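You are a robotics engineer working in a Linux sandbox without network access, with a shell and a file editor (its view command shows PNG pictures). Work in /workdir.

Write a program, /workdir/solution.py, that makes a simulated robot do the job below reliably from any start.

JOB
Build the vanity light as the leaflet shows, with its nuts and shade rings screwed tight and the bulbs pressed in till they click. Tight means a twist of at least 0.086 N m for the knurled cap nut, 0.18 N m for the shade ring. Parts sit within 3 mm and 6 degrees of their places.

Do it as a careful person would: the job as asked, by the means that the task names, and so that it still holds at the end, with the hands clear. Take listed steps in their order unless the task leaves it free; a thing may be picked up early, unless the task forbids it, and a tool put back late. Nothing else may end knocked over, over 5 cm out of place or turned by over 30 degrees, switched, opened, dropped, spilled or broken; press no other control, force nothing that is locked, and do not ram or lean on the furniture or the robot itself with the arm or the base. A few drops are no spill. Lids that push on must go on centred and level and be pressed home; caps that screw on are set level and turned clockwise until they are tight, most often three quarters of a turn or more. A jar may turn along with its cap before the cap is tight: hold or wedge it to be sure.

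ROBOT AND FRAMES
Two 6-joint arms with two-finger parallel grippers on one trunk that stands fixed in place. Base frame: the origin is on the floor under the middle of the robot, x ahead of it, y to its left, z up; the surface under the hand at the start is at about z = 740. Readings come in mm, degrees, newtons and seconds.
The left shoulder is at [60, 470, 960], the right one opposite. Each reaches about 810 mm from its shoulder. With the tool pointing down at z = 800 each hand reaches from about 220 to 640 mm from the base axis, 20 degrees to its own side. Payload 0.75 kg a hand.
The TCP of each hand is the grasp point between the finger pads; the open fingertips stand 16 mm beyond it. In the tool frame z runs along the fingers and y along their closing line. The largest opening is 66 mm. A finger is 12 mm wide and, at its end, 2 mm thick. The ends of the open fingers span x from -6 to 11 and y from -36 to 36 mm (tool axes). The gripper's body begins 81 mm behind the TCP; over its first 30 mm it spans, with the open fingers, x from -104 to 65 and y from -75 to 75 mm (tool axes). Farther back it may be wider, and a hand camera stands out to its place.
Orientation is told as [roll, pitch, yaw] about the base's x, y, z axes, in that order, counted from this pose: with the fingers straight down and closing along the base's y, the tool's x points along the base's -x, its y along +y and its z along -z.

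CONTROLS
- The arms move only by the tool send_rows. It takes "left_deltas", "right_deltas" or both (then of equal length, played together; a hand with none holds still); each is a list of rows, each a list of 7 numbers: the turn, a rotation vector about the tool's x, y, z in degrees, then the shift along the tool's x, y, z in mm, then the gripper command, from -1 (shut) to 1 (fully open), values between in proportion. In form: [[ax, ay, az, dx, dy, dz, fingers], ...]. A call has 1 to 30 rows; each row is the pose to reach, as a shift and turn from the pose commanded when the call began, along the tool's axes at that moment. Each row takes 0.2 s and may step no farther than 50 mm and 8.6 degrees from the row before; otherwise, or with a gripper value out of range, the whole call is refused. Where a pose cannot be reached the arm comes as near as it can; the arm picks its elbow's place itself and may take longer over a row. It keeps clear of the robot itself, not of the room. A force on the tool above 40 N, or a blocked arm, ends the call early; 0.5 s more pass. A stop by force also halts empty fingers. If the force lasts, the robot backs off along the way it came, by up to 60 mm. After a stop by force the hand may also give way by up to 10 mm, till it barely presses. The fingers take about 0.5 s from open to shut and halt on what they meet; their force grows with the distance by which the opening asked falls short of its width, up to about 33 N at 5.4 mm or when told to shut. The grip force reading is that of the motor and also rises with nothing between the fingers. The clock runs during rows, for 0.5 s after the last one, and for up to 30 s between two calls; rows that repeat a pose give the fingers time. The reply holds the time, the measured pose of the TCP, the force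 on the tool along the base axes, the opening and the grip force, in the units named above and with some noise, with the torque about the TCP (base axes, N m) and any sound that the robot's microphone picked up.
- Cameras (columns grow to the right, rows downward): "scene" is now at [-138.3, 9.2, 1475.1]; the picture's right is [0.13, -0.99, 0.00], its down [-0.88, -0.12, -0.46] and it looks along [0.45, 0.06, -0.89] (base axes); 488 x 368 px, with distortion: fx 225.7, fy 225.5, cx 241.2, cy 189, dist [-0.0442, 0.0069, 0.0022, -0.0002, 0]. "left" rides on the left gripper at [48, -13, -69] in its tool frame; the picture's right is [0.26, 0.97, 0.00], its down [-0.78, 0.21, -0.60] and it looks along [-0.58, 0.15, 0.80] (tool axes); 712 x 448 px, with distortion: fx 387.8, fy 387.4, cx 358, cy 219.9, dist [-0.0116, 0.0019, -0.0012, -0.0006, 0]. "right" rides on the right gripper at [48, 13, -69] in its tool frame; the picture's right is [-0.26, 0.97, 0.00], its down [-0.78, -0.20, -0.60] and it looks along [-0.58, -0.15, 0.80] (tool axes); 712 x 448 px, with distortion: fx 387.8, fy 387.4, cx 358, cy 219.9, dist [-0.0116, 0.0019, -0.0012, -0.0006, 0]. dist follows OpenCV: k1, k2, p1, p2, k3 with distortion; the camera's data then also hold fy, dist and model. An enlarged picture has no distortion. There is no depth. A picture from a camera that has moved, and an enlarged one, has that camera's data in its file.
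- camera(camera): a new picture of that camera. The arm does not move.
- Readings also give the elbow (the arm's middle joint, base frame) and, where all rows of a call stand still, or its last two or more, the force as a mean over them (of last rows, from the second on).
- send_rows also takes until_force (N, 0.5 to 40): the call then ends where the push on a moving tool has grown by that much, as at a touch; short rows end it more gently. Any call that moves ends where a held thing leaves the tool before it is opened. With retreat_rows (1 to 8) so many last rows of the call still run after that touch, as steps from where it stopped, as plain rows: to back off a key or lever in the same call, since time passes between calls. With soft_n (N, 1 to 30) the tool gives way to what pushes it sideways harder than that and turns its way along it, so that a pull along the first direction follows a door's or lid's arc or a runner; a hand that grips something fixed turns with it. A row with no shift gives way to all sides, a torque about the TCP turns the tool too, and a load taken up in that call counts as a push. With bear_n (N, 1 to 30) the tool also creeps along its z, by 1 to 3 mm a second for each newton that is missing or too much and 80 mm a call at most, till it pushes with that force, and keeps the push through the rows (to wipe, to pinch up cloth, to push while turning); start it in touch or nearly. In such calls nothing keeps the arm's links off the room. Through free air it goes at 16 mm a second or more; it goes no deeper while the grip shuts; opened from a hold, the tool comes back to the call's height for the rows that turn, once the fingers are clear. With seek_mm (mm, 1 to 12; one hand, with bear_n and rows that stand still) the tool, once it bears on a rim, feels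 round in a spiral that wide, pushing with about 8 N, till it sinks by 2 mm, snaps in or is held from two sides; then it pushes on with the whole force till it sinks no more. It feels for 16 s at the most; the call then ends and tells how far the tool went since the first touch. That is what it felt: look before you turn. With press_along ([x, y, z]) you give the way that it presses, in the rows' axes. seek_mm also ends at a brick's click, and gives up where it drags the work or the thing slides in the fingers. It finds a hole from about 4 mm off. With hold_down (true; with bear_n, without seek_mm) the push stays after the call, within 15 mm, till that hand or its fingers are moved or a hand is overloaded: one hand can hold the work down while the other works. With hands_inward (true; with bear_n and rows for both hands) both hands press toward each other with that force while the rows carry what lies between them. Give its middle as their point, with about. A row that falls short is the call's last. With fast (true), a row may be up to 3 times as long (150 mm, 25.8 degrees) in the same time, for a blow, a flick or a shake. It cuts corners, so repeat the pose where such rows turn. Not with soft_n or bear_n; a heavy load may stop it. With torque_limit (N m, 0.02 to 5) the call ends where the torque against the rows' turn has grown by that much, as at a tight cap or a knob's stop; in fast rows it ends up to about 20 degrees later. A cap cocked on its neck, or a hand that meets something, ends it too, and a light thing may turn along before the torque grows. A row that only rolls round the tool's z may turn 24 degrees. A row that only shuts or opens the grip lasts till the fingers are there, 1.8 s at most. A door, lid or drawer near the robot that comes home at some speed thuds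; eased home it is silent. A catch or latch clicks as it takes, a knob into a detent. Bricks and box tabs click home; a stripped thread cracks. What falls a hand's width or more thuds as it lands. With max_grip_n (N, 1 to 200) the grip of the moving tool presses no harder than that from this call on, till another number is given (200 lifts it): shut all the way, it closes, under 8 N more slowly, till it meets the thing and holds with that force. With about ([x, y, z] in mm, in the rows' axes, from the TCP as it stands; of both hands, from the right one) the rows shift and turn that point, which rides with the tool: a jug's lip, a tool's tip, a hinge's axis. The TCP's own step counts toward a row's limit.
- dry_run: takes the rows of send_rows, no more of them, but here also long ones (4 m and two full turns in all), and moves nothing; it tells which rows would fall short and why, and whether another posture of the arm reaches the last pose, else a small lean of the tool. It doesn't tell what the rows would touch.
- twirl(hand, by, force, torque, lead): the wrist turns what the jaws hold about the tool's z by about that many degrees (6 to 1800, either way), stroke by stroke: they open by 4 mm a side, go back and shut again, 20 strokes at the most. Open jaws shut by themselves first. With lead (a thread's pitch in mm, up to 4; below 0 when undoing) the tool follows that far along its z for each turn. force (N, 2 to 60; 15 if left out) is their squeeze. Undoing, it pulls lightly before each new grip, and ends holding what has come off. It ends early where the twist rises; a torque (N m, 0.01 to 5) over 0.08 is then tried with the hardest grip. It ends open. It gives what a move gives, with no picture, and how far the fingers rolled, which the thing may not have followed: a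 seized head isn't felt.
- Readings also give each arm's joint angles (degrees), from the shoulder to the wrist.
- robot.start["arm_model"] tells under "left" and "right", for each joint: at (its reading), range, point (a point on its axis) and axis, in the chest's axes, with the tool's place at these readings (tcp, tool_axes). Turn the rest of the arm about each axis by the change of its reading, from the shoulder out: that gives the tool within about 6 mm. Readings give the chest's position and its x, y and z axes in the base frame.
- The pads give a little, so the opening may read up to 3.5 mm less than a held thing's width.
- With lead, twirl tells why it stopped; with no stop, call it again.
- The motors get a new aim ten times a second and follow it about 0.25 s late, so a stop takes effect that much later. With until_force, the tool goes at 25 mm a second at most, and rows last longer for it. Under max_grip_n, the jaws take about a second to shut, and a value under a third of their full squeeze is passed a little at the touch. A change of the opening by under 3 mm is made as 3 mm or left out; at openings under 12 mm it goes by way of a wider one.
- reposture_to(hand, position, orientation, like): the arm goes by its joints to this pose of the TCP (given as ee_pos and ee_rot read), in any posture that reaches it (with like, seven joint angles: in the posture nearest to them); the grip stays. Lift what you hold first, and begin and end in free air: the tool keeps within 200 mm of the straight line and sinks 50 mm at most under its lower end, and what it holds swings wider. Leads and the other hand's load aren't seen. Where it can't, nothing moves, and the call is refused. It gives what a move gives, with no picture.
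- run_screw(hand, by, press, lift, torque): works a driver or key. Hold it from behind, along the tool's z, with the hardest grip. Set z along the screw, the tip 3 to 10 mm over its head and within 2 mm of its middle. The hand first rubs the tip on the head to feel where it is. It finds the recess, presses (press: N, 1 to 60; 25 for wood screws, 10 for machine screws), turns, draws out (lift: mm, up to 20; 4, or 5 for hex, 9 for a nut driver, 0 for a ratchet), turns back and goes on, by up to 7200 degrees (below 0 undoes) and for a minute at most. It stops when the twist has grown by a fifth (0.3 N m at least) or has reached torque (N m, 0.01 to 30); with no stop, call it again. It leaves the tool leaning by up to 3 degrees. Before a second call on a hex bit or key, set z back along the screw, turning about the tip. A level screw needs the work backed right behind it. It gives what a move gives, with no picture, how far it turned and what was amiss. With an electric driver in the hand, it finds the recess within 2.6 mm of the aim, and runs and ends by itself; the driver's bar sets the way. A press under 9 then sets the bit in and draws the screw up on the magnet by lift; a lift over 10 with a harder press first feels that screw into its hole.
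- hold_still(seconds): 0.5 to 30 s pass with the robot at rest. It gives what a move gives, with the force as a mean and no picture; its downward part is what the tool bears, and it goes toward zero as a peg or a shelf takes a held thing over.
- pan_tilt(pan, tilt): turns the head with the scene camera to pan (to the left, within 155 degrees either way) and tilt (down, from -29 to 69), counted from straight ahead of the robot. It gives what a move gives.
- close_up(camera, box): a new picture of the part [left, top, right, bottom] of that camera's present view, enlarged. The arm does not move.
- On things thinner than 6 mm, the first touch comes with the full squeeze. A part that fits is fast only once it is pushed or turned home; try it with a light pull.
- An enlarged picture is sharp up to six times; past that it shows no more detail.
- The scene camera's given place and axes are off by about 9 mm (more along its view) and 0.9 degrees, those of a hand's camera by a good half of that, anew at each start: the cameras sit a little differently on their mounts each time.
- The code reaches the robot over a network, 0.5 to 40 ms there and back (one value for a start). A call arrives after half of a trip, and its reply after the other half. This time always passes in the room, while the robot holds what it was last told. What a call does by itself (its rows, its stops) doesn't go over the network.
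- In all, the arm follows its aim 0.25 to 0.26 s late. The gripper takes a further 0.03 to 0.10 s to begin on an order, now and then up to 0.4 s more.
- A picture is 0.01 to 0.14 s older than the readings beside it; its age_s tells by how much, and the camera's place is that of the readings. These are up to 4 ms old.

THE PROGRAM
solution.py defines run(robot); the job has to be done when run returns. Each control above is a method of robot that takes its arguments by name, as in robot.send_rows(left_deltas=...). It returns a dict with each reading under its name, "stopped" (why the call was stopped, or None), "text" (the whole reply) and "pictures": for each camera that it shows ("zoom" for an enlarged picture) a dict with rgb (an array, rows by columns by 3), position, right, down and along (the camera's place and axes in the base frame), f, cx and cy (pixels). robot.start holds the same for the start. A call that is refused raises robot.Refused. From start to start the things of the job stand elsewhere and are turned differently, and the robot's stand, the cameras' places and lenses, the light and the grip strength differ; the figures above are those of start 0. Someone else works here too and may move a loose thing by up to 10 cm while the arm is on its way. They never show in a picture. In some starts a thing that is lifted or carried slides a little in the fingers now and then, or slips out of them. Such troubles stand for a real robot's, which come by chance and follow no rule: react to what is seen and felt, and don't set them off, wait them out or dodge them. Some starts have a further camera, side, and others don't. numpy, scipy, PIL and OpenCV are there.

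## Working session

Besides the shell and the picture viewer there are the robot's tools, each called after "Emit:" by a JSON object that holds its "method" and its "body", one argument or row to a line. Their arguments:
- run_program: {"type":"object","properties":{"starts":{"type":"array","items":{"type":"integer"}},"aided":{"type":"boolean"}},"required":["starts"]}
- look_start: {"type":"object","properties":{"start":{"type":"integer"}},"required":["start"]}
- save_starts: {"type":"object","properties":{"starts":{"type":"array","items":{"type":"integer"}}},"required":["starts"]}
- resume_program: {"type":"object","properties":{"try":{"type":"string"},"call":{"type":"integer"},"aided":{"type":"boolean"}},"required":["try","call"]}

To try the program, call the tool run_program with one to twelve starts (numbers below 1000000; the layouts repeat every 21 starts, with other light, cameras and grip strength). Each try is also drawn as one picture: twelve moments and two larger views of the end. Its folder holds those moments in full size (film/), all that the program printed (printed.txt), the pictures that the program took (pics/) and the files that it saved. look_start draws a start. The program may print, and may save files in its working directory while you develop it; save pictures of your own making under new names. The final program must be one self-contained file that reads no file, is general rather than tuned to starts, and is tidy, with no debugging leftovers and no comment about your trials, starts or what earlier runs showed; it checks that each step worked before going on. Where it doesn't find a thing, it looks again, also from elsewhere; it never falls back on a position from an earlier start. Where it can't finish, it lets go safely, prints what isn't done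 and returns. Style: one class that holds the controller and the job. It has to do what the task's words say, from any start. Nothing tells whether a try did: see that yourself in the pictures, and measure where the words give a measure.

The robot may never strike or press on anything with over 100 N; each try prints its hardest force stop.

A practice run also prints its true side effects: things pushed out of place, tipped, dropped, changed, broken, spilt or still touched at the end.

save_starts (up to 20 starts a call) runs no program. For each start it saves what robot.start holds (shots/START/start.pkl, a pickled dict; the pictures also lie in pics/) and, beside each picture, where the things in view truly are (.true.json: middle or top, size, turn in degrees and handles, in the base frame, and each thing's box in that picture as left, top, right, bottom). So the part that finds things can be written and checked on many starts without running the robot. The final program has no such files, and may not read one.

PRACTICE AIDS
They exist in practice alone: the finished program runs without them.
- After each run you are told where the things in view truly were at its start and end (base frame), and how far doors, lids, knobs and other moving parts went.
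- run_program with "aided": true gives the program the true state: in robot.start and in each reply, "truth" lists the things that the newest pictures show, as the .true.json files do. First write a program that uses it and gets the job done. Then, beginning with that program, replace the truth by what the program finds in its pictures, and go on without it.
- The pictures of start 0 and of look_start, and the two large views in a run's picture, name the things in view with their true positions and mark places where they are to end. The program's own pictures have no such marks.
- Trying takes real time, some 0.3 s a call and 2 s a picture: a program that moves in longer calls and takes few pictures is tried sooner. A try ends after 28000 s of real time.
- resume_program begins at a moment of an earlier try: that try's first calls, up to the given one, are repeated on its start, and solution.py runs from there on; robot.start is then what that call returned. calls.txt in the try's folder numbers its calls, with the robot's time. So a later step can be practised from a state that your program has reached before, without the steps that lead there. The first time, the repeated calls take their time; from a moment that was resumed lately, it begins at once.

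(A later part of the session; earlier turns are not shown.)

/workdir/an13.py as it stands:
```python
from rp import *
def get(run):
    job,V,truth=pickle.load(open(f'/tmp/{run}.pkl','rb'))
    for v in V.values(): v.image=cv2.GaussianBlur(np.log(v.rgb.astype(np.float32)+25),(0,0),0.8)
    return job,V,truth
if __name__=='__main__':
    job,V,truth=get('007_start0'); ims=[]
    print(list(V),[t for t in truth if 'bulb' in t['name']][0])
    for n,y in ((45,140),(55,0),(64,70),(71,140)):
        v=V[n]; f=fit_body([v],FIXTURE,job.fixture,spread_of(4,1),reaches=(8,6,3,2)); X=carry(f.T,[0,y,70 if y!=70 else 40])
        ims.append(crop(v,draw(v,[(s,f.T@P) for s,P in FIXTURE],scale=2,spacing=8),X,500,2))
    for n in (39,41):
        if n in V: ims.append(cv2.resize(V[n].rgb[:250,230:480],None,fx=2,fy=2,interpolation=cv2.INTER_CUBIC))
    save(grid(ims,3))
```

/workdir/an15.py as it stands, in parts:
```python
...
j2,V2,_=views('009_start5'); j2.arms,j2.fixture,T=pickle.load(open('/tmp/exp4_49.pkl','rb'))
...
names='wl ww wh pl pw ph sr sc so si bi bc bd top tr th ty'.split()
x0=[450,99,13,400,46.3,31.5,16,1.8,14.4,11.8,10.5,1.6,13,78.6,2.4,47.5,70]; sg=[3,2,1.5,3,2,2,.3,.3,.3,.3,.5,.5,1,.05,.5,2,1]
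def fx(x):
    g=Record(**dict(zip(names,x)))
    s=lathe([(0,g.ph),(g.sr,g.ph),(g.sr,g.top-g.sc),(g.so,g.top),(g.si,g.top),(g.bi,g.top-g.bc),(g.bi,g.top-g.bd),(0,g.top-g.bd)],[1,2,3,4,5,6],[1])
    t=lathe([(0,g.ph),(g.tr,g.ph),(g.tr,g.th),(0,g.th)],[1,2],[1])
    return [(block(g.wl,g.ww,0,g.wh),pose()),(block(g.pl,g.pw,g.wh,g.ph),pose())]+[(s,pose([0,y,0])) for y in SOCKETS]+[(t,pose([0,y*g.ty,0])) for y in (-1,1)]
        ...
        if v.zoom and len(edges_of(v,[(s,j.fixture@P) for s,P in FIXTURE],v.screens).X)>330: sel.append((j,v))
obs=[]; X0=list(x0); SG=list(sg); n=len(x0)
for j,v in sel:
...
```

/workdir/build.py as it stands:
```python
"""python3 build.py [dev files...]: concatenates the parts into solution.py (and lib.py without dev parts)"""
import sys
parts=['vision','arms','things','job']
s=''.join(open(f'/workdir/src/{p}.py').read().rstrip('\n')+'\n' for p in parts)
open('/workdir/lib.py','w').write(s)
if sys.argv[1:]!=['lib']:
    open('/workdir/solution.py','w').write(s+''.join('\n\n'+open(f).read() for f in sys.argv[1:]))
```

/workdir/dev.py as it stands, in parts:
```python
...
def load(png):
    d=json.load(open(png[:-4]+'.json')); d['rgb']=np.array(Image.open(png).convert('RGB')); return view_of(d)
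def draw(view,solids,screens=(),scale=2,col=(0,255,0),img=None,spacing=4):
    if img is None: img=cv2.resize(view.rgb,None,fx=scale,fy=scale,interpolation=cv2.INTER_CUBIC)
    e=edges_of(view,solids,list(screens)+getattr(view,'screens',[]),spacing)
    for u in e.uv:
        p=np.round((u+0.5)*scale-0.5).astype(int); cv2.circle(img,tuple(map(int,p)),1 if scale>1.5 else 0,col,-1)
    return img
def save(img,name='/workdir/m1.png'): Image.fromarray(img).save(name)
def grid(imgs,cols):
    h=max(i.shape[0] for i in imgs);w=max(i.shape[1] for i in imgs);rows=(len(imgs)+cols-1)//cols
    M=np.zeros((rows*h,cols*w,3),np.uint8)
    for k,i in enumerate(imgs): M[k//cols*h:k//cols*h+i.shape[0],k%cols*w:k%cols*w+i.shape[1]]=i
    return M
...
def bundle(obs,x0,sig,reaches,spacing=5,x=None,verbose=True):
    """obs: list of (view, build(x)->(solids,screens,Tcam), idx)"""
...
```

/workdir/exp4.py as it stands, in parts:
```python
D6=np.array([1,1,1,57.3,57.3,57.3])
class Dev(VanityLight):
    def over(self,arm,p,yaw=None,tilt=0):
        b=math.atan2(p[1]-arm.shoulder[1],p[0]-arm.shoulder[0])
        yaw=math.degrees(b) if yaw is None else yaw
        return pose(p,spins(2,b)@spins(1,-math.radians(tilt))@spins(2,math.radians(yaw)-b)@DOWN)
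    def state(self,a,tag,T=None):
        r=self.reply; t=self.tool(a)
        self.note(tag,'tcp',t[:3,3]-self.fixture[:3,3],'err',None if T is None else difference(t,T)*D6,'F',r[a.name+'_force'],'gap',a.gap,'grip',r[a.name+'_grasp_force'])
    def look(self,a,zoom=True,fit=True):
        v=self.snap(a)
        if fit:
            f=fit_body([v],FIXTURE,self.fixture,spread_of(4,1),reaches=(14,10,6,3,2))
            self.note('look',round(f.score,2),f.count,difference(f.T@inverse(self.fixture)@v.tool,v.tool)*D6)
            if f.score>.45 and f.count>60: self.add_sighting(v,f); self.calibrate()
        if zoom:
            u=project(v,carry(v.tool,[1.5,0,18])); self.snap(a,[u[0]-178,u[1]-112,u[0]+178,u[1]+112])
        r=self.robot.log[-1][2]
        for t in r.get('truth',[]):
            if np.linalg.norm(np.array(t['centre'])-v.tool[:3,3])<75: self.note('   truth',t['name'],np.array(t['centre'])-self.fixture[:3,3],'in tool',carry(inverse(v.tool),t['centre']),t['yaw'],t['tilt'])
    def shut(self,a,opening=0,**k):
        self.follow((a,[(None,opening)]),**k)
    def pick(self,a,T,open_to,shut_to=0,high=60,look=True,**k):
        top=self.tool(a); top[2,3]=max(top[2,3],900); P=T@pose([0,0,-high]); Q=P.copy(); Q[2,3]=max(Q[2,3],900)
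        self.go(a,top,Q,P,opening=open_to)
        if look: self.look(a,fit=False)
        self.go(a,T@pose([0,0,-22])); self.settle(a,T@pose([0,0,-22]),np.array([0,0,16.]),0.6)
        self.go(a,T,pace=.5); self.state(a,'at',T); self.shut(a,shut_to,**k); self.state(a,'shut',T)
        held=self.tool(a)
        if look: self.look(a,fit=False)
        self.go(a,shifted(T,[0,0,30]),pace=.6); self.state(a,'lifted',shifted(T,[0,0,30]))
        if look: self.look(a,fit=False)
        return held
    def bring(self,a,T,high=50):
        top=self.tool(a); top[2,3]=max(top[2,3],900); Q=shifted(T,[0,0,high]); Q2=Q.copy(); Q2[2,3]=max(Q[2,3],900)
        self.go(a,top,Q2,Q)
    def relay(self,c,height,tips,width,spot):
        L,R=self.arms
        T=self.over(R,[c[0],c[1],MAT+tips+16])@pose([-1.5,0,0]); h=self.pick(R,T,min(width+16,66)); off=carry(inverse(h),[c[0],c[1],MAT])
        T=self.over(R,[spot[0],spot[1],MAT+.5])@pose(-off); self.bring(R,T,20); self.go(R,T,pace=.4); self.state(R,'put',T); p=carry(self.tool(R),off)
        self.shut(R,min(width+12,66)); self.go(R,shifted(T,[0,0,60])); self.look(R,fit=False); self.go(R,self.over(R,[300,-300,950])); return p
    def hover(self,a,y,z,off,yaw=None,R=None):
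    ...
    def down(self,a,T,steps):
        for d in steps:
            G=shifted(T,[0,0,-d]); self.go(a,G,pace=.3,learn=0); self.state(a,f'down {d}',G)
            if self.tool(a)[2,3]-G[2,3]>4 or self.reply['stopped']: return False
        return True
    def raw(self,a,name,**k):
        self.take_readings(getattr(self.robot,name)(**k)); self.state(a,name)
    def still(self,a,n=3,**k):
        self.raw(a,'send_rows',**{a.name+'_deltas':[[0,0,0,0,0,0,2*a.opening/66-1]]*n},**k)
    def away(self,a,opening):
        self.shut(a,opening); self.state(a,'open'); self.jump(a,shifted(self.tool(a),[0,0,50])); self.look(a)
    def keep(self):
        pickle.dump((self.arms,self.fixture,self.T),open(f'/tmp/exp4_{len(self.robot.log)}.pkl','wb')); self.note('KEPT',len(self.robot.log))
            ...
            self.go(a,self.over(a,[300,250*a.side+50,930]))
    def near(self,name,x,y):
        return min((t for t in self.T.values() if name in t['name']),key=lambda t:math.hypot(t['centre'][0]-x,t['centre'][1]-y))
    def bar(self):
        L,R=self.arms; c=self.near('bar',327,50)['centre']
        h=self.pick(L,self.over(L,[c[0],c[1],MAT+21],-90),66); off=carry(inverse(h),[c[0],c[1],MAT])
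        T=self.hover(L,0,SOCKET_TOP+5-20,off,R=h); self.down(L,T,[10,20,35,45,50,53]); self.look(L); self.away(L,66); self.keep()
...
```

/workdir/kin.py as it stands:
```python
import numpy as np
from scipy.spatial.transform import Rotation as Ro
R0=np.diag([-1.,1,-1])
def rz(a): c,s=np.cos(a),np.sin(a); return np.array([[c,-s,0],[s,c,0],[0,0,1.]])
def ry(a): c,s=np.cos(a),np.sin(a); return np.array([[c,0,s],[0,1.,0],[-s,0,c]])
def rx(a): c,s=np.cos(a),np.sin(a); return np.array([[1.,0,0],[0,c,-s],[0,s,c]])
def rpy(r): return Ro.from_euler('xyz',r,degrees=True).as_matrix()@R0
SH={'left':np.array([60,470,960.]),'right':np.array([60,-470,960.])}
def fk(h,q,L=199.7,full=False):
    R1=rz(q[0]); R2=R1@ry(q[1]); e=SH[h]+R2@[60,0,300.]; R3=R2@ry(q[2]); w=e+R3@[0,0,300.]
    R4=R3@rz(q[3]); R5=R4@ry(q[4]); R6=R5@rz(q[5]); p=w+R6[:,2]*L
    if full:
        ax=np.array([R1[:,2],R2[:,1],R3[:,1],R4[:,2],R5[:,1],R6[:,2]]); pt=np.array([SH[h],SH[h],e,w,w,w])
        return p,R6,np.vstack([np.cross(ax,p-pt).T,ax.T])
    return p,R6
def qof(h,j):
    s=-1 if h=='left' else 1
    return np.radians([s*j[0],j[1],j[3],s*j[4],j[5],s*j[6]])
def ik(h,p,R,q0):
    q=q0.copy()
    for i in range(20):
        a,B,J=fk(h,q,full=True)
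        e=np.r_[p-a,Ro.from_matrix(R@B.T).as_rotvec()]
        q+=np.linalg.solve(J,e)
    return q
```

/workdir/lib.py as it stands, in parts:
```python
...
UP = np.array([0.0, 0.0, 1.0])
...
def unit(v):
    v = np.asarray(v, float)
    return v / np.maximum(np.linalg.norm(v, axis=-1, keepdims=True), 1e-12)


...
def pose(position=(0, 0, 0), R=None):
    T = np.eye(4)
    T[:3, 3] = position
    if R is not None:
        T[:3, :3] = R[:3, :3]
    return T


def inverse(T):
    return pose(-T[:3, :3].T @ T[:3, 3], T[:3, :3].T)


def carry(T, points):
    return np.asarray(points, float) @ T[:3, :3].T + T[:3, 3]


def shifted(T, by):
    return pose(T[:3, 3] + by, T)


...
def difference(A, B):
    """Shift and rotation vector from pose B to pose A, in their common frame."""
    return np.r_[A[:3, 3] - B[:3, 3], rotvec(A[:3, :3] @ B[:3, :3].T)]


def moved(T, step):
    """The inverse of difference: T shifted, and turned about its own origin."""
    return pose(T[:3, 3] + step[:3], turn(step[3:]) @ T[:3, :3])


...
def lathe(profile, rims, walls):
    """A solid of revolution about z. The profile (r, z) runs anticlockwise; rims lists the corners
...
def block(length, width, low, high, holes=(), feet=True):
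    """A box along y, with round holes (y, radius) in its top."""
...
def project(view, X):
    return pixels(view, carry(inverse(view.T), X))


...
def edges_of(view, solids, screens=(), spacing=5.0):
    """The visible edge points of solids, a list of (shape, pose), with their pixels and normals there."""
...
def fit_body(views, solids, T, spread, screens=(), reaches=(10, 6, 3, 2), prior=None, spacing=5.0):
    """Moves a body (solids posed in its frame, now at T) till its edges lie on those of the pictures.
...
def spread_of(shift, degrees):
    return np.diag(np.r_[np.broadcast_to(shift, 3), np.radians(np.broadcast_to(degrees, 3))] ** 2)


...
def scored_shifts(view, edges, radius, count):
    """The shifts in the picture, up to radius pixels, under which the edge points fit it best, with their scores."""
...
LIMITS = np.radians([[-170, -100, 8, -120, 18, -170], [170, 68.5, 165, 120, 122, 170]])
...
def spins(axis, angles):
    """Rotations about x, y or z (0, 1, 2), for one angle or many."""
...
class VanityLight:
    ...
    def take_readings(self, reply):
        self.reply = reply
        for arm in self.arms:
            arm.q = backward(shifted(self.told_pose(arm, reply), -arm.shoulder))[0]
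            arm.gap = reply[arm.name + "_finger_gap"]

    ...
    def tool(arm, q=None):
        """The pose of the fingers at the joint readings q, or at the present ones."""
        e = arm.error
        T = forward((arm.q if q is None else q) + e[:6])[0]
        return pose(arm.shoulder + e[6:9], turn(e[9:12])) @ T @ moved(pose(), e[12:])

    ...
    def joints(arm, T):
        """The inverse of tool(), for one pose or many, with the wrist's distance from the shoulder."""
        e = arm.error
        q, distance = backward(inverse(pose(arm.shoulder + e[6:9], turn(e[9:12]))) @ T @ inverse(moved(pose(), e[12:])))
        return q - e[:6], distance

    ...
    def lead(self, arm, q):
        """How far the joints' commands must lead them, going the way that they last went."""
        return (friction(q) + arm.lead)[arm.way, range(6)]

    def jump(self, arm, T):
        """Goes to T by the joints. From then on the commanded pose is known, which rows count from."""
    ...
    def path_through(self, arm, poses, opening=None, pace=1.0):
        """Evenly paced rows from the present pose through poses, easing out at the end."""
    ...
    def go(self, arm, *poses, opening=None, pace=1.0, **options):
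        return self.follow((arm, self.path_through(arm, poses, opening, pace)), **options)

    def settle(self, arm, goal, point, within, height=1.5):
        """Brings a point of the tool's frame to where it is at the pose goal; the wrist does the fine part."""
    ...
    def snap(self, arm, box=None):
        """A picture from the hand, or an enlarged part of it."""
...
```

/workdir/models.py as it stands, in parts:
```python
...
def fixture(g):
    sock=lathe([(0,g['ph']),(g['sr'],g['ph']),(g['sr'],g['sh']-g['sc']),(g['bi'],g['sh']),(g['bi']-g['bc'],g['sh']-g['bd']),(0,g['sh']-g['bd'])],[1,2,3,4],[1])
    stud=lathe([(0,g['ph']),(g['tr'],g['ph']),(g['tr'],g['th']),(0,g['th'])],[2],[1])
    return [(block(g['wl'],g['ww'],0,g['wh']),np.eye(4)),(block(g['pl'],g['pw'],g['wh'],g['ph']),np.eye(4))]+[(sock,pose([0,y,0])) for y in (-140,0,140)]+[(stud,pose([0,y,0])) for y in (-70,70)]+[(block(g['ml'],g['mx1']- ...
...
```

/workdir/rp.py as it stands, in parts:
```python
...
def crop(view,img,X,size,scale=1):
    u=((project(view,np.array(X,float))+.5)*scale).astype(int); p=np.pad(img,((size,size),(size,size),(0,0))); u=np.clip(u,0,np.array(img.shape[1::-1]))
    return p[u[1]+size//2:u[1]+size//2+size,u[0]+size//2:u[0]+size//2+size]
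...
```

View /workdir/m1.png

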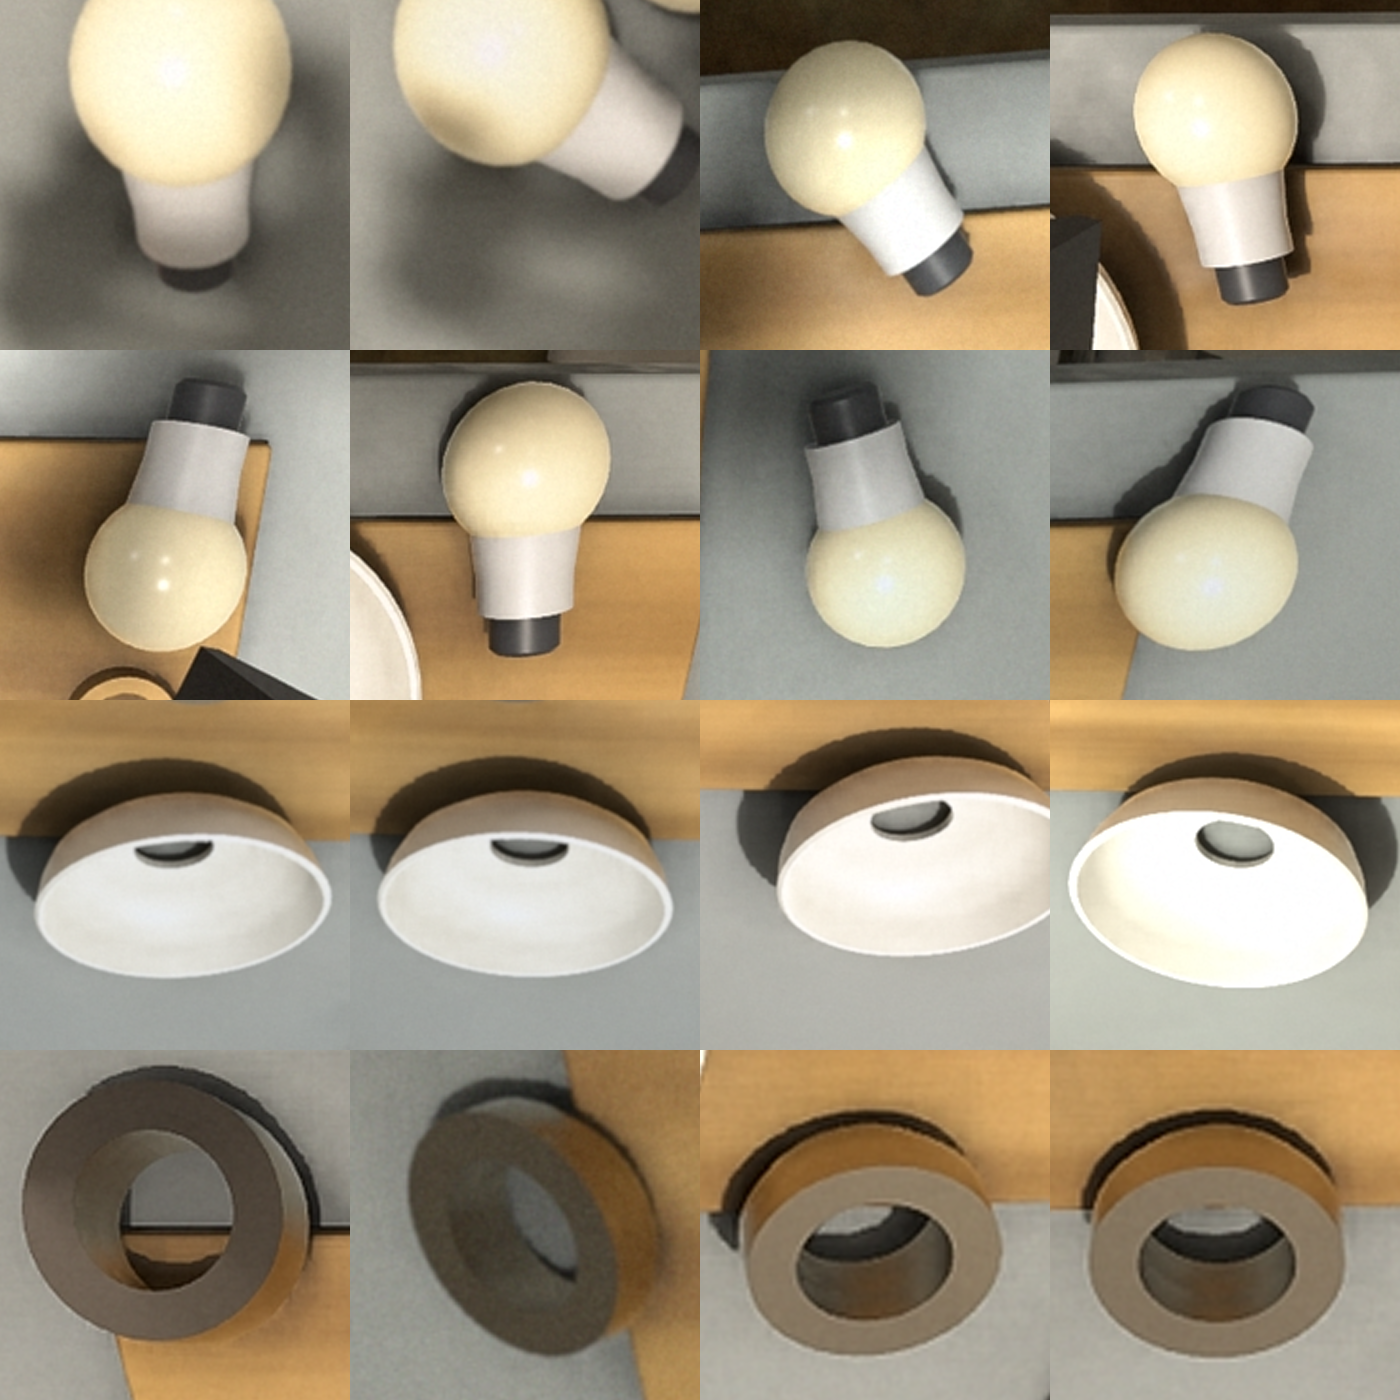

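```bash
cd /workdir && cat > an17.py <<'E'
from an13 import *
from dev import bundle
def arc(r,z0,a0,a1,n,sz=1): return [(r*math.cos(a),z0+sz*r*math.sin(a)) for a in np.radians(np.linspace(a0,a1,n))]
def bulb(x):
    rb,zb,r1,rm,z2,R,top,c=x; zc=top-R; r2=math.sqrt(R*R-(zc-z2)**2)
    P=[(0,0),(rb-c,0),(rb,c),(rb,zb),(r1,zb),(rm,(zb+z2)/2)]+arc(R,zc,math.degrees(math.asin((z2-zc)/R)),90,15)
    return lathe(P,[1,3,4,6],[2,4,5]+list(range(6,20)))
def cup(x):
    ro,ri,h,rb,zb=x; return lathe([(ri,0),(rb,0),(ro,zb),(ro,h),(ri,h)],[0,2,3,4],[2])
def ring(x):
    ro,ri,h=x; return lathe([(ri,0),(ro,0),(ro,h),(ri,h)],[0,1,2,3],[1])
def shade(x):
    rh,t,r0,r1,r2,r3,ro,ri,h=x
    return lathe([(rh,0),(r0,0),(r1,6),(r2,14),(r3,24),(ro,h),(ri,h),(r3-3,24),(r2-3.5,15),(r1-3,8),(r0-1,t),(rh,t)],[0,5,6,11],[1,2,3,4])
def nut(x):
    r,zc,h=x; return lathe([(0,0),(r,0)]+arc(r,zc,0,90,8,(h-zc)/r),[1,2],[1]+list(range(2,9)))
K={'bulb':(bulb,[10,12,13,13.5,35,22.5,74,1],[1,2,1,1,2,.5,.3,.5]),'cup':(cup,[26,17,18,23,4],[1,1,.3,.1,3]),'ring':(ring,[22,17,20],[1,1,.3]),'gasket':(ring,[24.5,17,4],[1,1,.1]),
   'shade':(shade,[17,2.5,30,42,51,57,61,58.5,34],[1,1,5,4,3,2,1,1,.3]),'nut':(nut,[9,11,20],[.5,2,.3])}
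if __name__=='__main__':
  data=[get(r[5:-4]) for r in sorted(glob.glob('/tmp/00[78]*.pkl'))]; ims=[]
  for name in sys.argv[1:]:
    make,x0,sg=K[name]; c=[]; S=make(x0); mid=pose(-S.middle)
    for j,W,tr in data:
        for t in tr:
            if t['name'].split()[-1]!=name or (t['tilt'] and name!='bulb'): continue
            for v in W.values():
                X=np.array(t['centre']); u=project(v,X); d=carry(inverse(v.T),X)[2]; s=v.f[0]/d; m=S.size*s
                if d>50 and s>1.6 and (u>m*.8).all() and (u<v.size-m*.8).all():
                    Rs=[np.eye(3)] if name!='bulb' else [spins(2,a)@spins(1,math.radians(t['tilt'])) for a in np.arange(12)*math.pi/6]
                    fs=[]
                    for R in Rs:
                        e=edges_of(v,[(S,pose(X,R)@mid)],v.screens)
                        if len(e.X)>15: fs.append((scored_shifts(v,e,10,1)[0][0],R))
                    v.__dict__.pop('maps',None)
                    if not fs: continue
                    f=fit_body([v],[(S,mid)],pose(X,max(fs,key=lambda a:a[0])[1]),spread_of([3,3,.7],[.5,.5,1] if name!='bulb' else [3,3,15]))
                    c.append((f.score*s**.5*min(1,f.count/(m*1.5)),v,f.T,s))
    c.sort(key=lambda a:-a[0]); c=c[:24]; n=len(x0); X0=list(x0); SG=list(sg); obs=[]
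    for _,v,F,s in c:
        k=len(X0); X0+=[0]*6; SG+=[2,2,.7]+[.005 if name!='bulb' else .05]*3
        obs.append((v,(lambda x,k=k,F=F,v=v,Tc=v.T.copy():([(make(x[:n]),moved(F,x[k:k+6])@mid)],v.screens,Tc)),list(range(n))+list(range(k,k+6))))
    x,sd,sc=bundle(obs,X0,SG,(8,6,4,3,2,2),spacing=4,verbose=False); print(name,len(c),x[:n],sd[:n],sc.mean())
    for i in (0,3,8,15):
        v,b,_=obs[i]; so=b(x)[0]; k=350/(2.2*S.size*c[i][3]); ims.append(crop(v,draw(v,so,scale=k,spacing=5),carry(so[0][1],S.middle),350,k))
  save(grid(ims,4))
E
rm -f m1.png; time python3 an17.py bulb cup shade nut ring gasket
```

```text
bulb 17 [ 9.95 12.08 13.49 13.68 35.34 22.5  74.19  1.45] [0.09 0.13 0.08 0.08 0.15 0.04 0.12 0.2 ] 0.8016614531500506
cup 24 [26.89 16.47 16.99 23.    5.97] [0.03 0.03 0.13 0.1  0.18] 0.8699539325987269
shade 20 [16.98  4.69 30.   42.   51.26 58.77 61.45 61.45 33.79] [0.03 0.17 5.   4.   0.74 0.16 0.04 0.04 0.15] 0.8890875373534799
nut 22 [ 8.85 13.47 19.92] [0.03 0.24 0.29] 0.8104244627727121
ring 14 [22.71 17.57 19.35] [0.05 0.06 0.1 ] 0.7794764309968935Traceback (most recent call last):
  File "/workdir/an17.py", line 44, in <module>
    v,b,_=obs[i]; so=b(x)[0]; k=350/(2.2*S.size*c[i][3]); ims.append(crop(v,draw(v,so,scale=k,spacing=5),carry(so[0][1],S.middle),350,k))
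          ~~~^^^
IndexError: list index out of range

real	0m15.138s
user	0m13.789s
sys	0m1.880s
```

View /workdir/m1.png

```text
The path /workdir/m1.png does not exist. Please provide a valid path.
```

```bash
cd /workdir && sed -i 's/for i in (0,3,8,15):/for i in (0,2,5,9):/; s/\[0,5,6,11\],\[1,2,3,4\]/[0,5,11],[1,2,3,4]/' an17.py && rm -f m1.png; python3 an17.py bulb cup shade nut ring gasket && python3 -c "
from PIL import Image
i=Image.open('m1.png'); i.resize((1200,1800)).save('m1.png')"
```

```text
bulb 17 [ 9.95 12.08 13.49 13.68 35.34 22.5  74.19  1.45] [0.09 0.13 0.08 0.08 0.15 0.04 0.12 0.2 ] 0.8016614531500506
cup 24 [26.89 16.47 16.99 23.    5.97] [0.03 0.03 0.13 0.1  0.18] 0.8699539325987269
shade 20 [16.98  4.48 30.   42.   51.7  58.84 61.4  58.5  33.67] [0.03 0.18 5.   4.   1.25 0.15 0.04 1.   0.15] 0.876483540351877
nut 22 [ 8.85 13.47 19.92] [0.03 0.24 0.29] 0.8104244627727121
ring 14 [22.71 17.57 19.35] [0.05 0.06 0.1 ] 0.7794764309968935
gasket 19 [25.1  16.75  3.85] [0.04 0.04 0.08] 0.6953249699063965
```

View /workdir/m1.png

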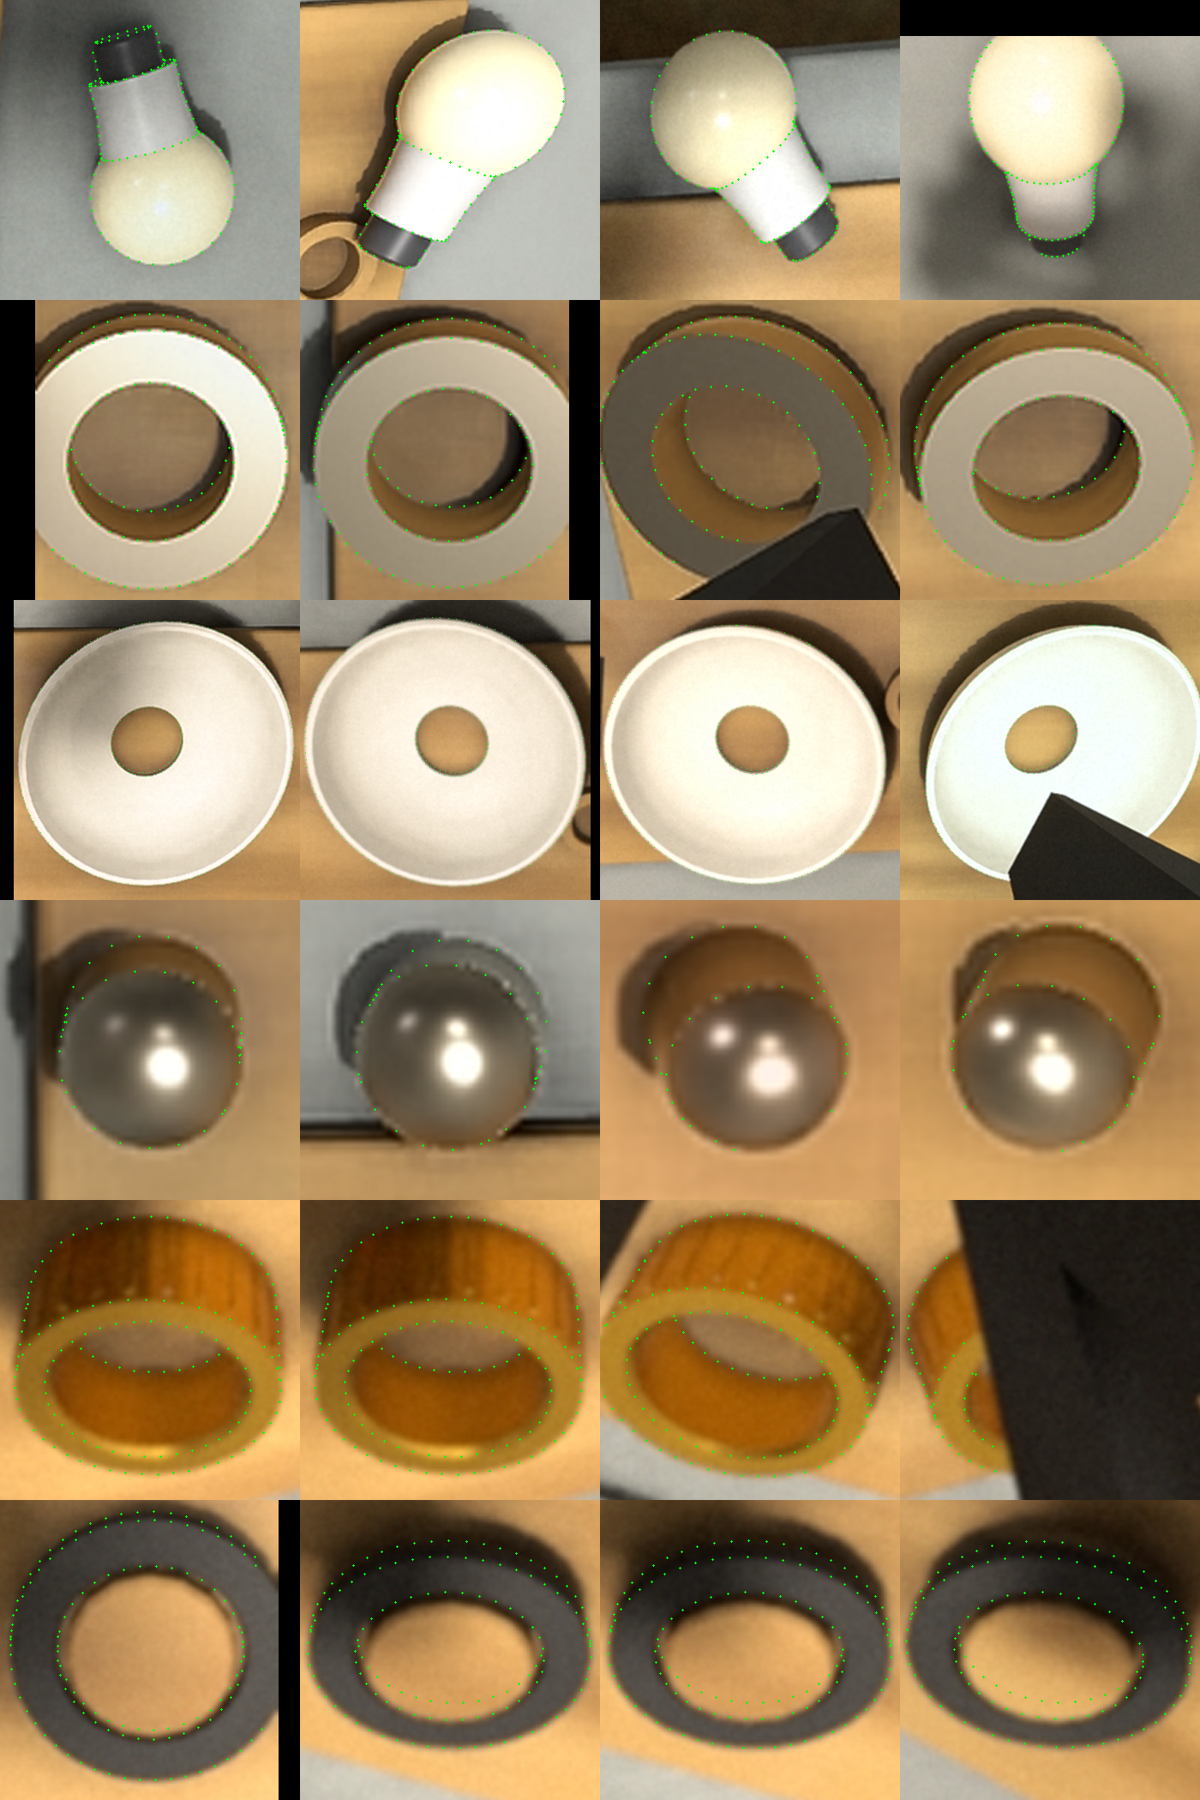

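```bash
cd /workdir && python3 - <<'E'
import re
s=open('an15.py').read()
s=s.replace("x0=[450,99,13,400,46.3,31.5,16,1.8,14.4,11.8,10.5,1.6,13,78.6,2.4,47.5,70]; sg=[3,2,1.5,3,2,2,.3,.3,.3,.3,.5,.5,1,.05,.5,2,1]",
"x0=[450,99,13,400,46.3,31.5,16,1.6,14.4,11.8,10.4,1.5,12,78.6,2.4,47,70]; sg=[3,2,1.5,3,2,2,.1,.01,.01,.01,.01,.01,.01,.01,.5,2,1]")
s=s.replace("obs=[]; X0","""def sk(x):
    s=lathe([(0,31.5),(x[0],31.5),(x[0],78.6-x[1]),(x[2],78.6),(x[3],78.6),(x[4],78.6-x[5]),(x[4],78.6-x[6]),(0,78.6-x[6])],[2,3,4,5,6],[]); return s
y0=[16,1.6,14.4,11.8,10.5,1.5,12]; ob=[]; Y0=list(y0); YS=[.01,.3,.2,.2,.3,.3,1]
for m in (45,49):
    v=V2[m]; f=fit_body([v],[(sk(y0),pose([0,0,-78]))],j2.fixture@pose([0,0,78]),spread_of(3,.3),reaches=(20,14,8,4,2)); k=len(Y0); Y0+=[0]*6; YS+=[1,1,1,.005,.005,.005]
    ob.append((v,(lambda x,k=k,F=f.T,v=v,Tc=v.T.copy():([(sk(x),moved(F,x[k:k+6])@pose([0,0,-78]))],v.screens,Tc)),list(range(7))+list(range(k,k+6))))
y,sd,sc=bundle(ob,Y0,YS,(6,4,3,2,2),spacing=4,verbose=False); print(y[:7],sd[:7],sc)
x0[7:13]=y[1:7]
obs=[]; X0""")
s=s.replace("[1,2,3,4,5,6],[1])","[1,2,5],[1])")
s=s[:s.index('ims=[]')]+"""for (v,b,_),(j,_v) in zip(obs,sel): print(difference(b(x)[0][0][1],j.fixture)[2].round(1),end=' ')
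"""
open('an15b.py','w').write(s)
E
python3 an15b.py
```

```text
[16.    2.01 14.17 11.74 10.44  1.67 11.8 ] [0.01 0.04 0.02 0.02 0.03 0.08 0.09] [0.65 0.67]
reach 6 score 0.691 0.554
reach 4 score 0.72 0.597
reach 3 score 0.731 0.629
reach 2 score 0.735 0.631
reach 2 score 0.734 0.632
{'wl': (447.26, 0.23), 'ww': (98.52, 0.07), 'wh': (14.14, 0.11), 'pl': (397.95, 0.19), 'pw': (46.37, 0.04), 'ph': (32.45, 0.07), 'sr': (15.98, 0.02), 'sc': (2.01, 0.01), 'so': (14.17, 0.01), 'si': (11.74, 0.01), 'bi': (10.44, 0.01), 'bc': (1.67, 0.01), 'bd': (11.8, 0.01), 'top': (78.6, 0.01), 'tr': (2.42, 0.04), 'th': (47.13, 0.16), 'ty': (69.99, 0.05)}
[0.66 0.63 0.66 0.64 0.74 0.72 0.7  0.65 0.68 0.68 0.75 0.7  0.77 0.82 0.82 0.8  0.8  0.81 0.72 0.81 0.86]
1.2 0.1 0.5 0.3 -2.0 -1.6 0.7 0.2 -0.1 -0.2 -0.1 0.2 -1.7 -0.4 -0.3 0.4 -0.3 0.1 -0.8 -0.4 -0.2 
```

```bash
cd /workdir
cat > src/things.py <<'E'


# ---------------------------------------------------------------- the things (each from the middle of its foot)

def arc(radius, height, middle, first, count):
    return [(radius * math.cos(a), middle + height * math.sin(a)) for a in np.radians(np.linspace(first, 90, count))]


def tube(outer, inner, height):
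    return lathe([(inner, 0), (outer, 0), (outer, height), (inner, height)], [0, 1, 2, 3], [1])


TABLE, MAT = 740.0, 749.0
SOCKETS, STUDS = (-140.0, 0.0, 140.0), (-70.0, 70.0)
SOCKET_TOP, STUD_TOP = 78.6, 48.0
SOCKET = lathe([(0, 32.4), (16, 32.4), (16, 76.6), (14.2, 78.6), (11.8, 78.6), (10.4, 77), (10.4, 66.8), (0, 66.8)],
               [1, 2, 5, 6], [1])
STUD = lathe([(0, 32.4), (2.4, 32.4), (2.4, 47.1), (0, 47.1)], [2], [1])
WOOD, PLATE = block(447.3, 98.5, 0, 14.1), block(398, 46.4, 14.1, 32.4)
FIXTURE = ([(WOOD, pose()), (PLATE, pose())] + [(SOCKET, pose([0, y, 0])) for y in SOCKETS]
           + [(STUD, pose([0, y, 0])) for y in STUDS])
GLOBE = 51.6
SHAPES = {
    "bar": block(410, 56, 0, 22, holes=[(y, 17.0) for y in SOCKETS] + [(y, 3.6) for y in STUDS]),
    "nut": lathe([(0, 0), (8.85, 0)] + arc(8.85, 6.5, 13.5, 0, 8), [1, 2], range(1, 9)),
    "cup": lathe([(16.5, 0), (23, 0), (26.9, 6), (26.9, 17.5), (16.5, 17.5)], [0, 2, 3, 4], [2]),
    "gasket": lathe([(16.7, 0), (25.1, 0), (25.1, 4), (16.7, 4)], [1, 2, 3], [1]),
    "shade": lathe([(17, 0), (30, 0), (42, 6), (51.7, 14), (58.8, 24), (61.4, 33.8), (58.5, 33.8), (55.8, 24), (48.2, 15),
                    (39, 8), (29, 4.4), (17, 4.4)], [0, 5, 11], [2, 3, 4]),
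    "ring": tube(22.7, 17.6, 19.6),
    "bulb": lathe([(0, 0), (8.5, 0), (10, 1.5), (10, 12), (13.5, 12), (13.7, 23.7)] + arc(22.5, 22.5, GLOBE, -46.5, 15),
                  [1, 4, 6], [2] + list(range(4, 20))),
}
E
cat > harness.py <<'E'
import os, pickle, time, traceback
class Logged:
    """dev only: logs all calls (pictures without pixels: they lie in pics/)"""
    def __init__(self, robot):
        self.r=robot; self.start=robot.start; self.Refused=robot.Refused; self.log=[]; self.job=None; self.notes=open('notes.txt','w'); self.t=robot.start.get('time_s',0); self.n=0; self.t0=time.time()
    def strip(self,r): return {**r,'pictures':{c:{a:b for a,b in p.items() if a!='rgb'} for c,p in r['pictures'].items()}}
    def note(self,*a): print(f'[{self.n} {self.t:.1f}]',*a,file=self.notes,flush=True)
    def __getattr__(self,n):
        f=getattr(self.r,n)
        def call(**k):
            try: r=f(**k)
            except self.Refused as e: self.note('REFUSED',n,e); raise
            self.t=r.get('time_s',self.t); self.n+=1
            st={a.name:dict(aim=None if a.aim is None else a.aim.copy(),way=a.way.copy(),lead=a.lead.copy(),asked=getattr(a,'asked',None),before=a.q.copy()) for a in self.job.arms} if self.job else None
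            self.log.append((n,k,self.strip(r),st))
            if r['stopped']: self.note('STOPPED',n,r['stopped'])
            for line in r['text'].split('\n'):
                if n not in('camera','close_up') and not line.startswith(('time_s','left_','right_','chest','head pan','left joints','right joints','stops so far','stopped in')) and line.strip(): self.note('   >',n,line[:400])
            return r
        return call
    def save(self): pickle.dump((self.strip(self.start),self.log),open('log.pkl','wb')); self.note('real seconds',round(time.time()-self.t0))
    def keep(self):
        pickle.dump({k:v for k,v in vars(self.job).items() if k not in('robot','note','reply')},open(f'state_{self.n}.pkl','wb')); self.note('KEPT',self.n)
def run(robot):
    np.set_printoptions(precision=2,suppress=True,linewidth=200)
    r=Logged(robot)
    if 'RESUME' in globals():
        job=Dev.__new__(Dev); job.robot=r; r.n=RESUME[1]
        if os.path.exists(f'/workdir/runs/{RESUME[0]}/state_{r.n}.pkl'):
            vars(job).update(pickle.load(open(f'/workdir/runs/{RESUME[0]}/state_{r.n}.pkl','rb'))); job.reply=robot.start
    else: job=Dev(r)
    r.job=job; job.note=r.note
    try: job.main()
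    except Exception:
        r.note(traceback.format_exc()); print(traceback.format_exc()[-300:])
    finally: r.save()
E
python3 - <<'E'
s=open('/workdir/exp4.py').read()
s=s[:s.index('    def keep(self)')]+s[s.index('    def near(self'):s.index('    def bar(self)')]
s=s.replace("self.shut(R,min(width+12,66)); self.go(R,shifted(T,[0,0,60])); self.look(R,fit=False); self.go(R,self.over(R,[300,-300,950])); return p",
 "self.shut(R,min(width+12,66)); self.go(R,shifted(T,[0,0,70])); self.follow((R,self.path_through(R,[self.over(R,[330,-300,900])])),(L,self.path_through(L,[self.over(L,[330,60,900])]))); return p")
s=s.replace("        L,R=self.arms\n        T=self.over(R,[c[0]","        L,R=self.arms; self.go(L,shifted(self.tool(L),[0,0,30]),self.over(L,[330,300,930]))\n        T=self.over(R,[c[0]")
s=s.replace("self.pick(R,T,min(width+16,66))","self.pick(R,T,min(width+16,66),look=False)")
s=s.replace("        if look: self.look(a,fit=False)\n        self.go(a,shifted(T,[0,0,30])","        self.go(a,shifted(T,[0,0,30])")
s=s.replace("def look(self,a,zoom=True,fit=True):\n        v=self.snap(a)","def look(self,a,zoom=False,fit=True):\n        v=self.snap(a); self.last=v")
s=s.replace("f=fit_body([v],FIXTURE,self.fixture,spread_of(4,1),reaches=(14,10,6,3,2))","f=fit_body([v],FIXTURE[:1]+FIXTURE[2:]+self.mounted,self.fixture,spread_of(3,.6),[(SHAPES[a.held.kind],v.tool@a.held.T)] if a.held else [],reaches=(10,6,3,2))")
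s+='''    def keep(self): self.last=None; self.robot.keep()
    def follow(self,*m,**k):
        ok=super().follow(*m,**k)
        if not ok:
            for a,_ in m: self.jump(a,shifted(self.tool(a),[0,0,2]))
        return ok
    def inhand(self,a,kind,T,spread):
        v=self.last; S=SHAPES[kind]; f=fit_body([v],[(S,pose(-S.middle))],v.tool@T@pose(S.middle),spread,reaches=(20,14,8,4,2))
        H=inverse(v.tool)@f.T@pose(-S.middle); self.note('inhand',kind,round(f.score,2),f.count,difference(H,T)*D6,H[:3,3]); a.held=Record(kind=kind,T=H); return H
    def onto(self,a,y,z,R,settle=True):
        """held part's foot over a place; R = part's turn"""
        def goal(): return pose(carry(self.fixture,[0,y,z]),R)@inverse(a.held.T)
        self.bring(a,goal(),45); self.look(a); self.go(a,goal()); self.look(a,zoom=True); self.inhand(a,a.held.kind,a.held.T,spread_of(1,2))
        self.note('settle',self.settle(a,goal(),a.held.T[:3,3],0.3)); self.state(a,'hover',goal()); return goal()
    def best(self,a,poses):
        q,d=self.joints(a,np.array(poses)); cost=np.maximum(d-560,0)/10+(np.maximum(LIMITS[0]-q,0)+np.maximum(q-LIMITS[1],0)).sum(1)*100+abs(q[:,5])*.5+abs(q[:,3])*.5+np.maximum(.7-q[:,4],0)*5
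        i=np.argmin(cost); self.note('best',i,cost[i],np.degrees(q[i]),d[i]); return i
    def spun(self,a,y,z):
        Rs=[spins(2,t) for t in np.radians(np.arange(0,360,10))]
        return Rs[self.best(a,[pose(carry(self.fixture,[0,y,z]),R)@inverse(a.held.T) for R in Rs])]
    def upright(self,a,kind,p,tips,open_to,y,z,**k):
        h=self.pick(a,self.over(a,[p[0],p[1],p[2]+tips+16])@pose([-1.5,0,0]),open_to,**k); T=inverse(h)@pose(p); T[1,3]=0
        self.inhand(a,kind,T,spread_of(2,2)); return self.onto(a,y,z,self.spun(a,y,z))
    def leave(self,a,opening,kind,y,z):
        a.held=None; self.mounted.append((SHAPES[kind],pose([0,y,z]))); self.away(a,opening); self.keep()
    def bar(self):
        L,R=self.arms
        self.still(L,bear_n=4,seek_mm=3); self.look(L,fit=False); self.still(L,bear_n=8); self.look(L,fit=False); self.leave(L,66,'bar',0,14)
    def nut(self):
        L,R=self.arms; p=self.relay(self.near('nut',420,-320)['centre'],20,3,18,(330,-20))
        T=self.upright(L,'nut',p,3,34,70,STUD_TOP+4); self.keep(); self.down(L,T,[7,12,16]); self.look(L,fit=False)
        self.still(L,bear_n=4,seek_mm=3); self.look(L,fit=False)
        self.raw(L,'twirl',hand='left',by=1080,force=15,torque=0.15,lead=1.0); self.look(L,fit=False); self.leave(L,34,'nut',70,36)
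    def cup(self):
        L,R=self.arms; p=self.relay(self.near('cup',424,-265)['centre'],18,4,52,(330,-20))
        T=self.upright(L,'cup',p,4,66,0,SOCKET_TOP+4); self.down(L,T,[8,20,40,48]); self.look(L,fit=False); self.leave(L,66,'cup',0,36)
    def gasket(self):
        L,R=self.arms; c=self.near('gasket',573,255)['centre']
        T=self.upright(L,'gasket',[c[0],c[1],757],-2,64,0,SOCKET_TOP+4,max_grip_n=6); self.down(L,T,[8,20,27]); self.look(L,fit=False); self.shut(L,64,max_grip_n=200); self.leave(L,64,'gasket',0,54)
    def shade(self):
        L,R=self.arms; c=pose(np.array(self.near('dish',370,375)['centre'])-[0,0,17]); d=unit((L.shoulder-c[:3,3])*[1,1,0]); t=math.radians(18)
        z=-UP*math.cos(t)-d*math.sin(t); x=np.cross(UP,d); Ts=[pose(c[:3,3]+d*57.3+UP*23.7,np.c_[s*x,np.cross(z,s*x),z])@pose([-4,0,-16]) for s in (1,-1)]
        h=self.pick(L,Ts[self.best(L,Ts)],22); self.inhand(L,'shade',inverse(h)@c,spread_of(3,5))
        T=self.onto(L,0,SOCKET_TOP+4,self.spun(L,0,SOCKET_TOP)); self.down(L,T,[8,18,25]); self.look(L,fit=False); self.leave(L,16,'shade',0,58)
    def ring(self):
        L,R=self.arms; p=self.relay(self.near('ring',548,-157)['centre'],20,4,45,(330,-20))
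        T=self.upright(L,'ring',p,6,60,0,SOCKET_TOP+4); self.keep(); self.down(L,T,[7,12,18]); self.look(L,fit=False)
        self.still(L,bear_n=4,seek_mm=3); self.look(L,fit=False)
        self.raw(L,'twirl',hand='left',by=1080,force=20,torque=0.3,lead=2.5); self.look(L,fit=False); self.leave(L,56,'ring',0,62)
    def bulb(self):
        L,R=self.arms; c=np.array(self.near('bulb',342,574)['centre']); S=SHAPES['bulb']; mid=pose(-S.middle)
        self.go(L,shifted(self.tool(L),[0,0,30]),self.over(L,c+[-20,0,130]),opening=66); self.look(L,fit=False); v=self.last
        f=max((fit_body([v],[(S,mid)],pose(c,spins(2,a)@spins(1,math.radians(76))),spread_of(4,[3,3,15]),reaches=(20,14,8,4,2)) for a in np.arange(12)*math.pi/6),key=lambda f:f.score)
        B=f.T@mid; self.note('bulb',f.score,B[:3,3],B[:3,2]); b=unit(-B[:3,2]*[1,1,0]); t=math.radians(40)
        z=-UP*math.cos(t)+b*math.sin(t); x=UP*math.sin(t)+b*math.cos(t); T=pose(carry(B,[0,0,GLOBE]),np.c_[x,np.cross(z,x),z])@pose([-3,0,-8]); self.best(L,[T])
        h=self.pick(L,T,64,max_grip_n=20); self.inhand(L,'bulb',inverse(h)@B,spread_of(3,8))
        self.go(L,shifted(self.tool(L),[0,0,130])); R0=self.spun(L,0,SOCKET_TOP); self.go(L,pose([380,250,890],R0)@inverse(L.held.T))
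        T=self.onto(L,0,SOCKET_TOP+4,R0); self.keep(); self.down(L,T,[7,11,14]); self.look(L,fit=False); way=(-L.held.T[:3,2]).tolist()
        for n in (8,16,24):
            self.still(L,n=6,bear_n=n,press_along=way); self.look(L,fit=False)
            if 'click' in self.reply['text']: break
        self.shut(L,60,max_grip_n=200); self.jump(L,self.tool(L)@pose([0,0,-50])); self.look(L,fit=False); self.keep()
    def main(self):
        self.arms,self.fixture,self.T=pickle.load(open('/tmp/exp4_49.pkl','rb')); self.mounted=[]
        st=pickle.load(open('/workdir/runs/009_start5/log.pkl','rb'))[1][42][3]
        for a in self.arms: vars(a).update(st[a.name])
        self.arms[0].opening=0; self.take_readings(self.robot.start)
        self.bar(); self.nut(); self.cup(); self.gasket(); self.shade(); self.ring(); self.bulb()
RESUME=('009_start5',43)
'''
open('/workdir/exp5.py','w').write(s)
E
python3 build.py exp5.py harness.py && python3 -c "import solution" && sed -n 41,45p runs/009_start5/calls.txt
```

```text
41 28.2 s close_up
42 29.2 s send_rows
43 30.1 s send_rows
44 30.1 s camera
45 30.2 s close_up
```

Emit:
{"method": "resume_program", "body": {
  "try": "009_start5",
  "call": 43,
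  "aided": true
}}

```text
start 5: the program ran to its end; ended at 237 s after 197 calls; force stops 2, the hardest at 41 N; side effects: none; picture: runs/010_start5/film.png
truly, at the start (base frame, mm): lamp cover bar middle [327.0, 50.0, 760.0], turned -90.0 degrees; socket cup middle [344.0, -206.0, 758.0], turned -76.0 degrees; shade gasket middle [573.0, 255.0, 759.0], turned 90.0 degrees; frosted dish shade middle [370.0, 375.0, 766.0], turned 90.0 degrees; socket cup middle [356.0, -387.0, 758.0], turned -162.0 degrees; shade gasket middle [573.0, 175.0, 759.0], turned 90.0 degrees; frosted dish shade middle [559.0, 383.0, 766.0], turned 161.0 degrees; socket cup middle [424.0, -265.0, 758.0], turned -113.0 degrees; shade gasket middle [573.0, 95.0, 759.0], turned 90.0 degrees; frosted dish shade middle [562.0, -307.0, 766.0], turned 28.0 degrees; knurled cap nut middle [420.0, -320.0, 759.0], turned 90.0 degrees; knurled cap nut middle [276.0, -386.0, 750.0], turned 142.0 degrees; shade ring middle [548.0, -157.0, 759.0], turned 80.0 degrees; push-in bulb middle [342.0, 574.0, 759.0], turned -162.0 degrees; shade ring middle [611.0, -47.0, 759.0], turned 128.0 degrees; shade ring middle [621.0, -163.0, 759.0], turned -129.0 degrees
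truly, at the end (base frame, mm): lamp cover bar middle [401.0, 141.0, 776.0], turned -97.0 degrees; socket cup middle [344.0, -206.0, 758.0], turned -76.0 degrees; frosted dish shade middle [355.0, 419.0, 766.0], turned 103.0 degrees; socket cup middle [356.0, -387.0, 758.0], turned -162.0 degrees; shade gasket middle [573.0, 175.0, 759.0], turned 90.0 degrees; frosted dish shade middle [559.0, 383.0, 766.0], turned 161.0 degrees; socket cup middle [401.0, 140.0, 796.0], turned -67.0 degrees; shade gasket middle [573.0, 95.0, 759.0], turned 90.0 degrees; frosted dish shade middle [562.0, -307.0, 766.0], turned 28.0 degrees; knurled cap nut middle [315.0, -67.0, 759.0], turned -93.0 degrees; knurled cap nut middle [276.0, -386.0, 750.0], turned 142.0 degrees; shade ring middle [454.0, 54.0, 769.0], turned -12.0 degrees; push-in bulb middle [342.0, 574.0, 759.0], turned -162.0 degrees; shade ring middle [611.0, -47.0, 759.0], turned 128.0 degrees; push-in bulb middle [511.0, 544.0, 763.0], turned 27.0 degrees; shade ring middle [621.0, -163.0, 759.0], turned -129.0 degrees
13, in call
    try: r=f(**k)
           ~^^^^^
           ~~~~~~~~~~~~^^
Refused: row 1 steps farther than a row can; nothing moved
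```

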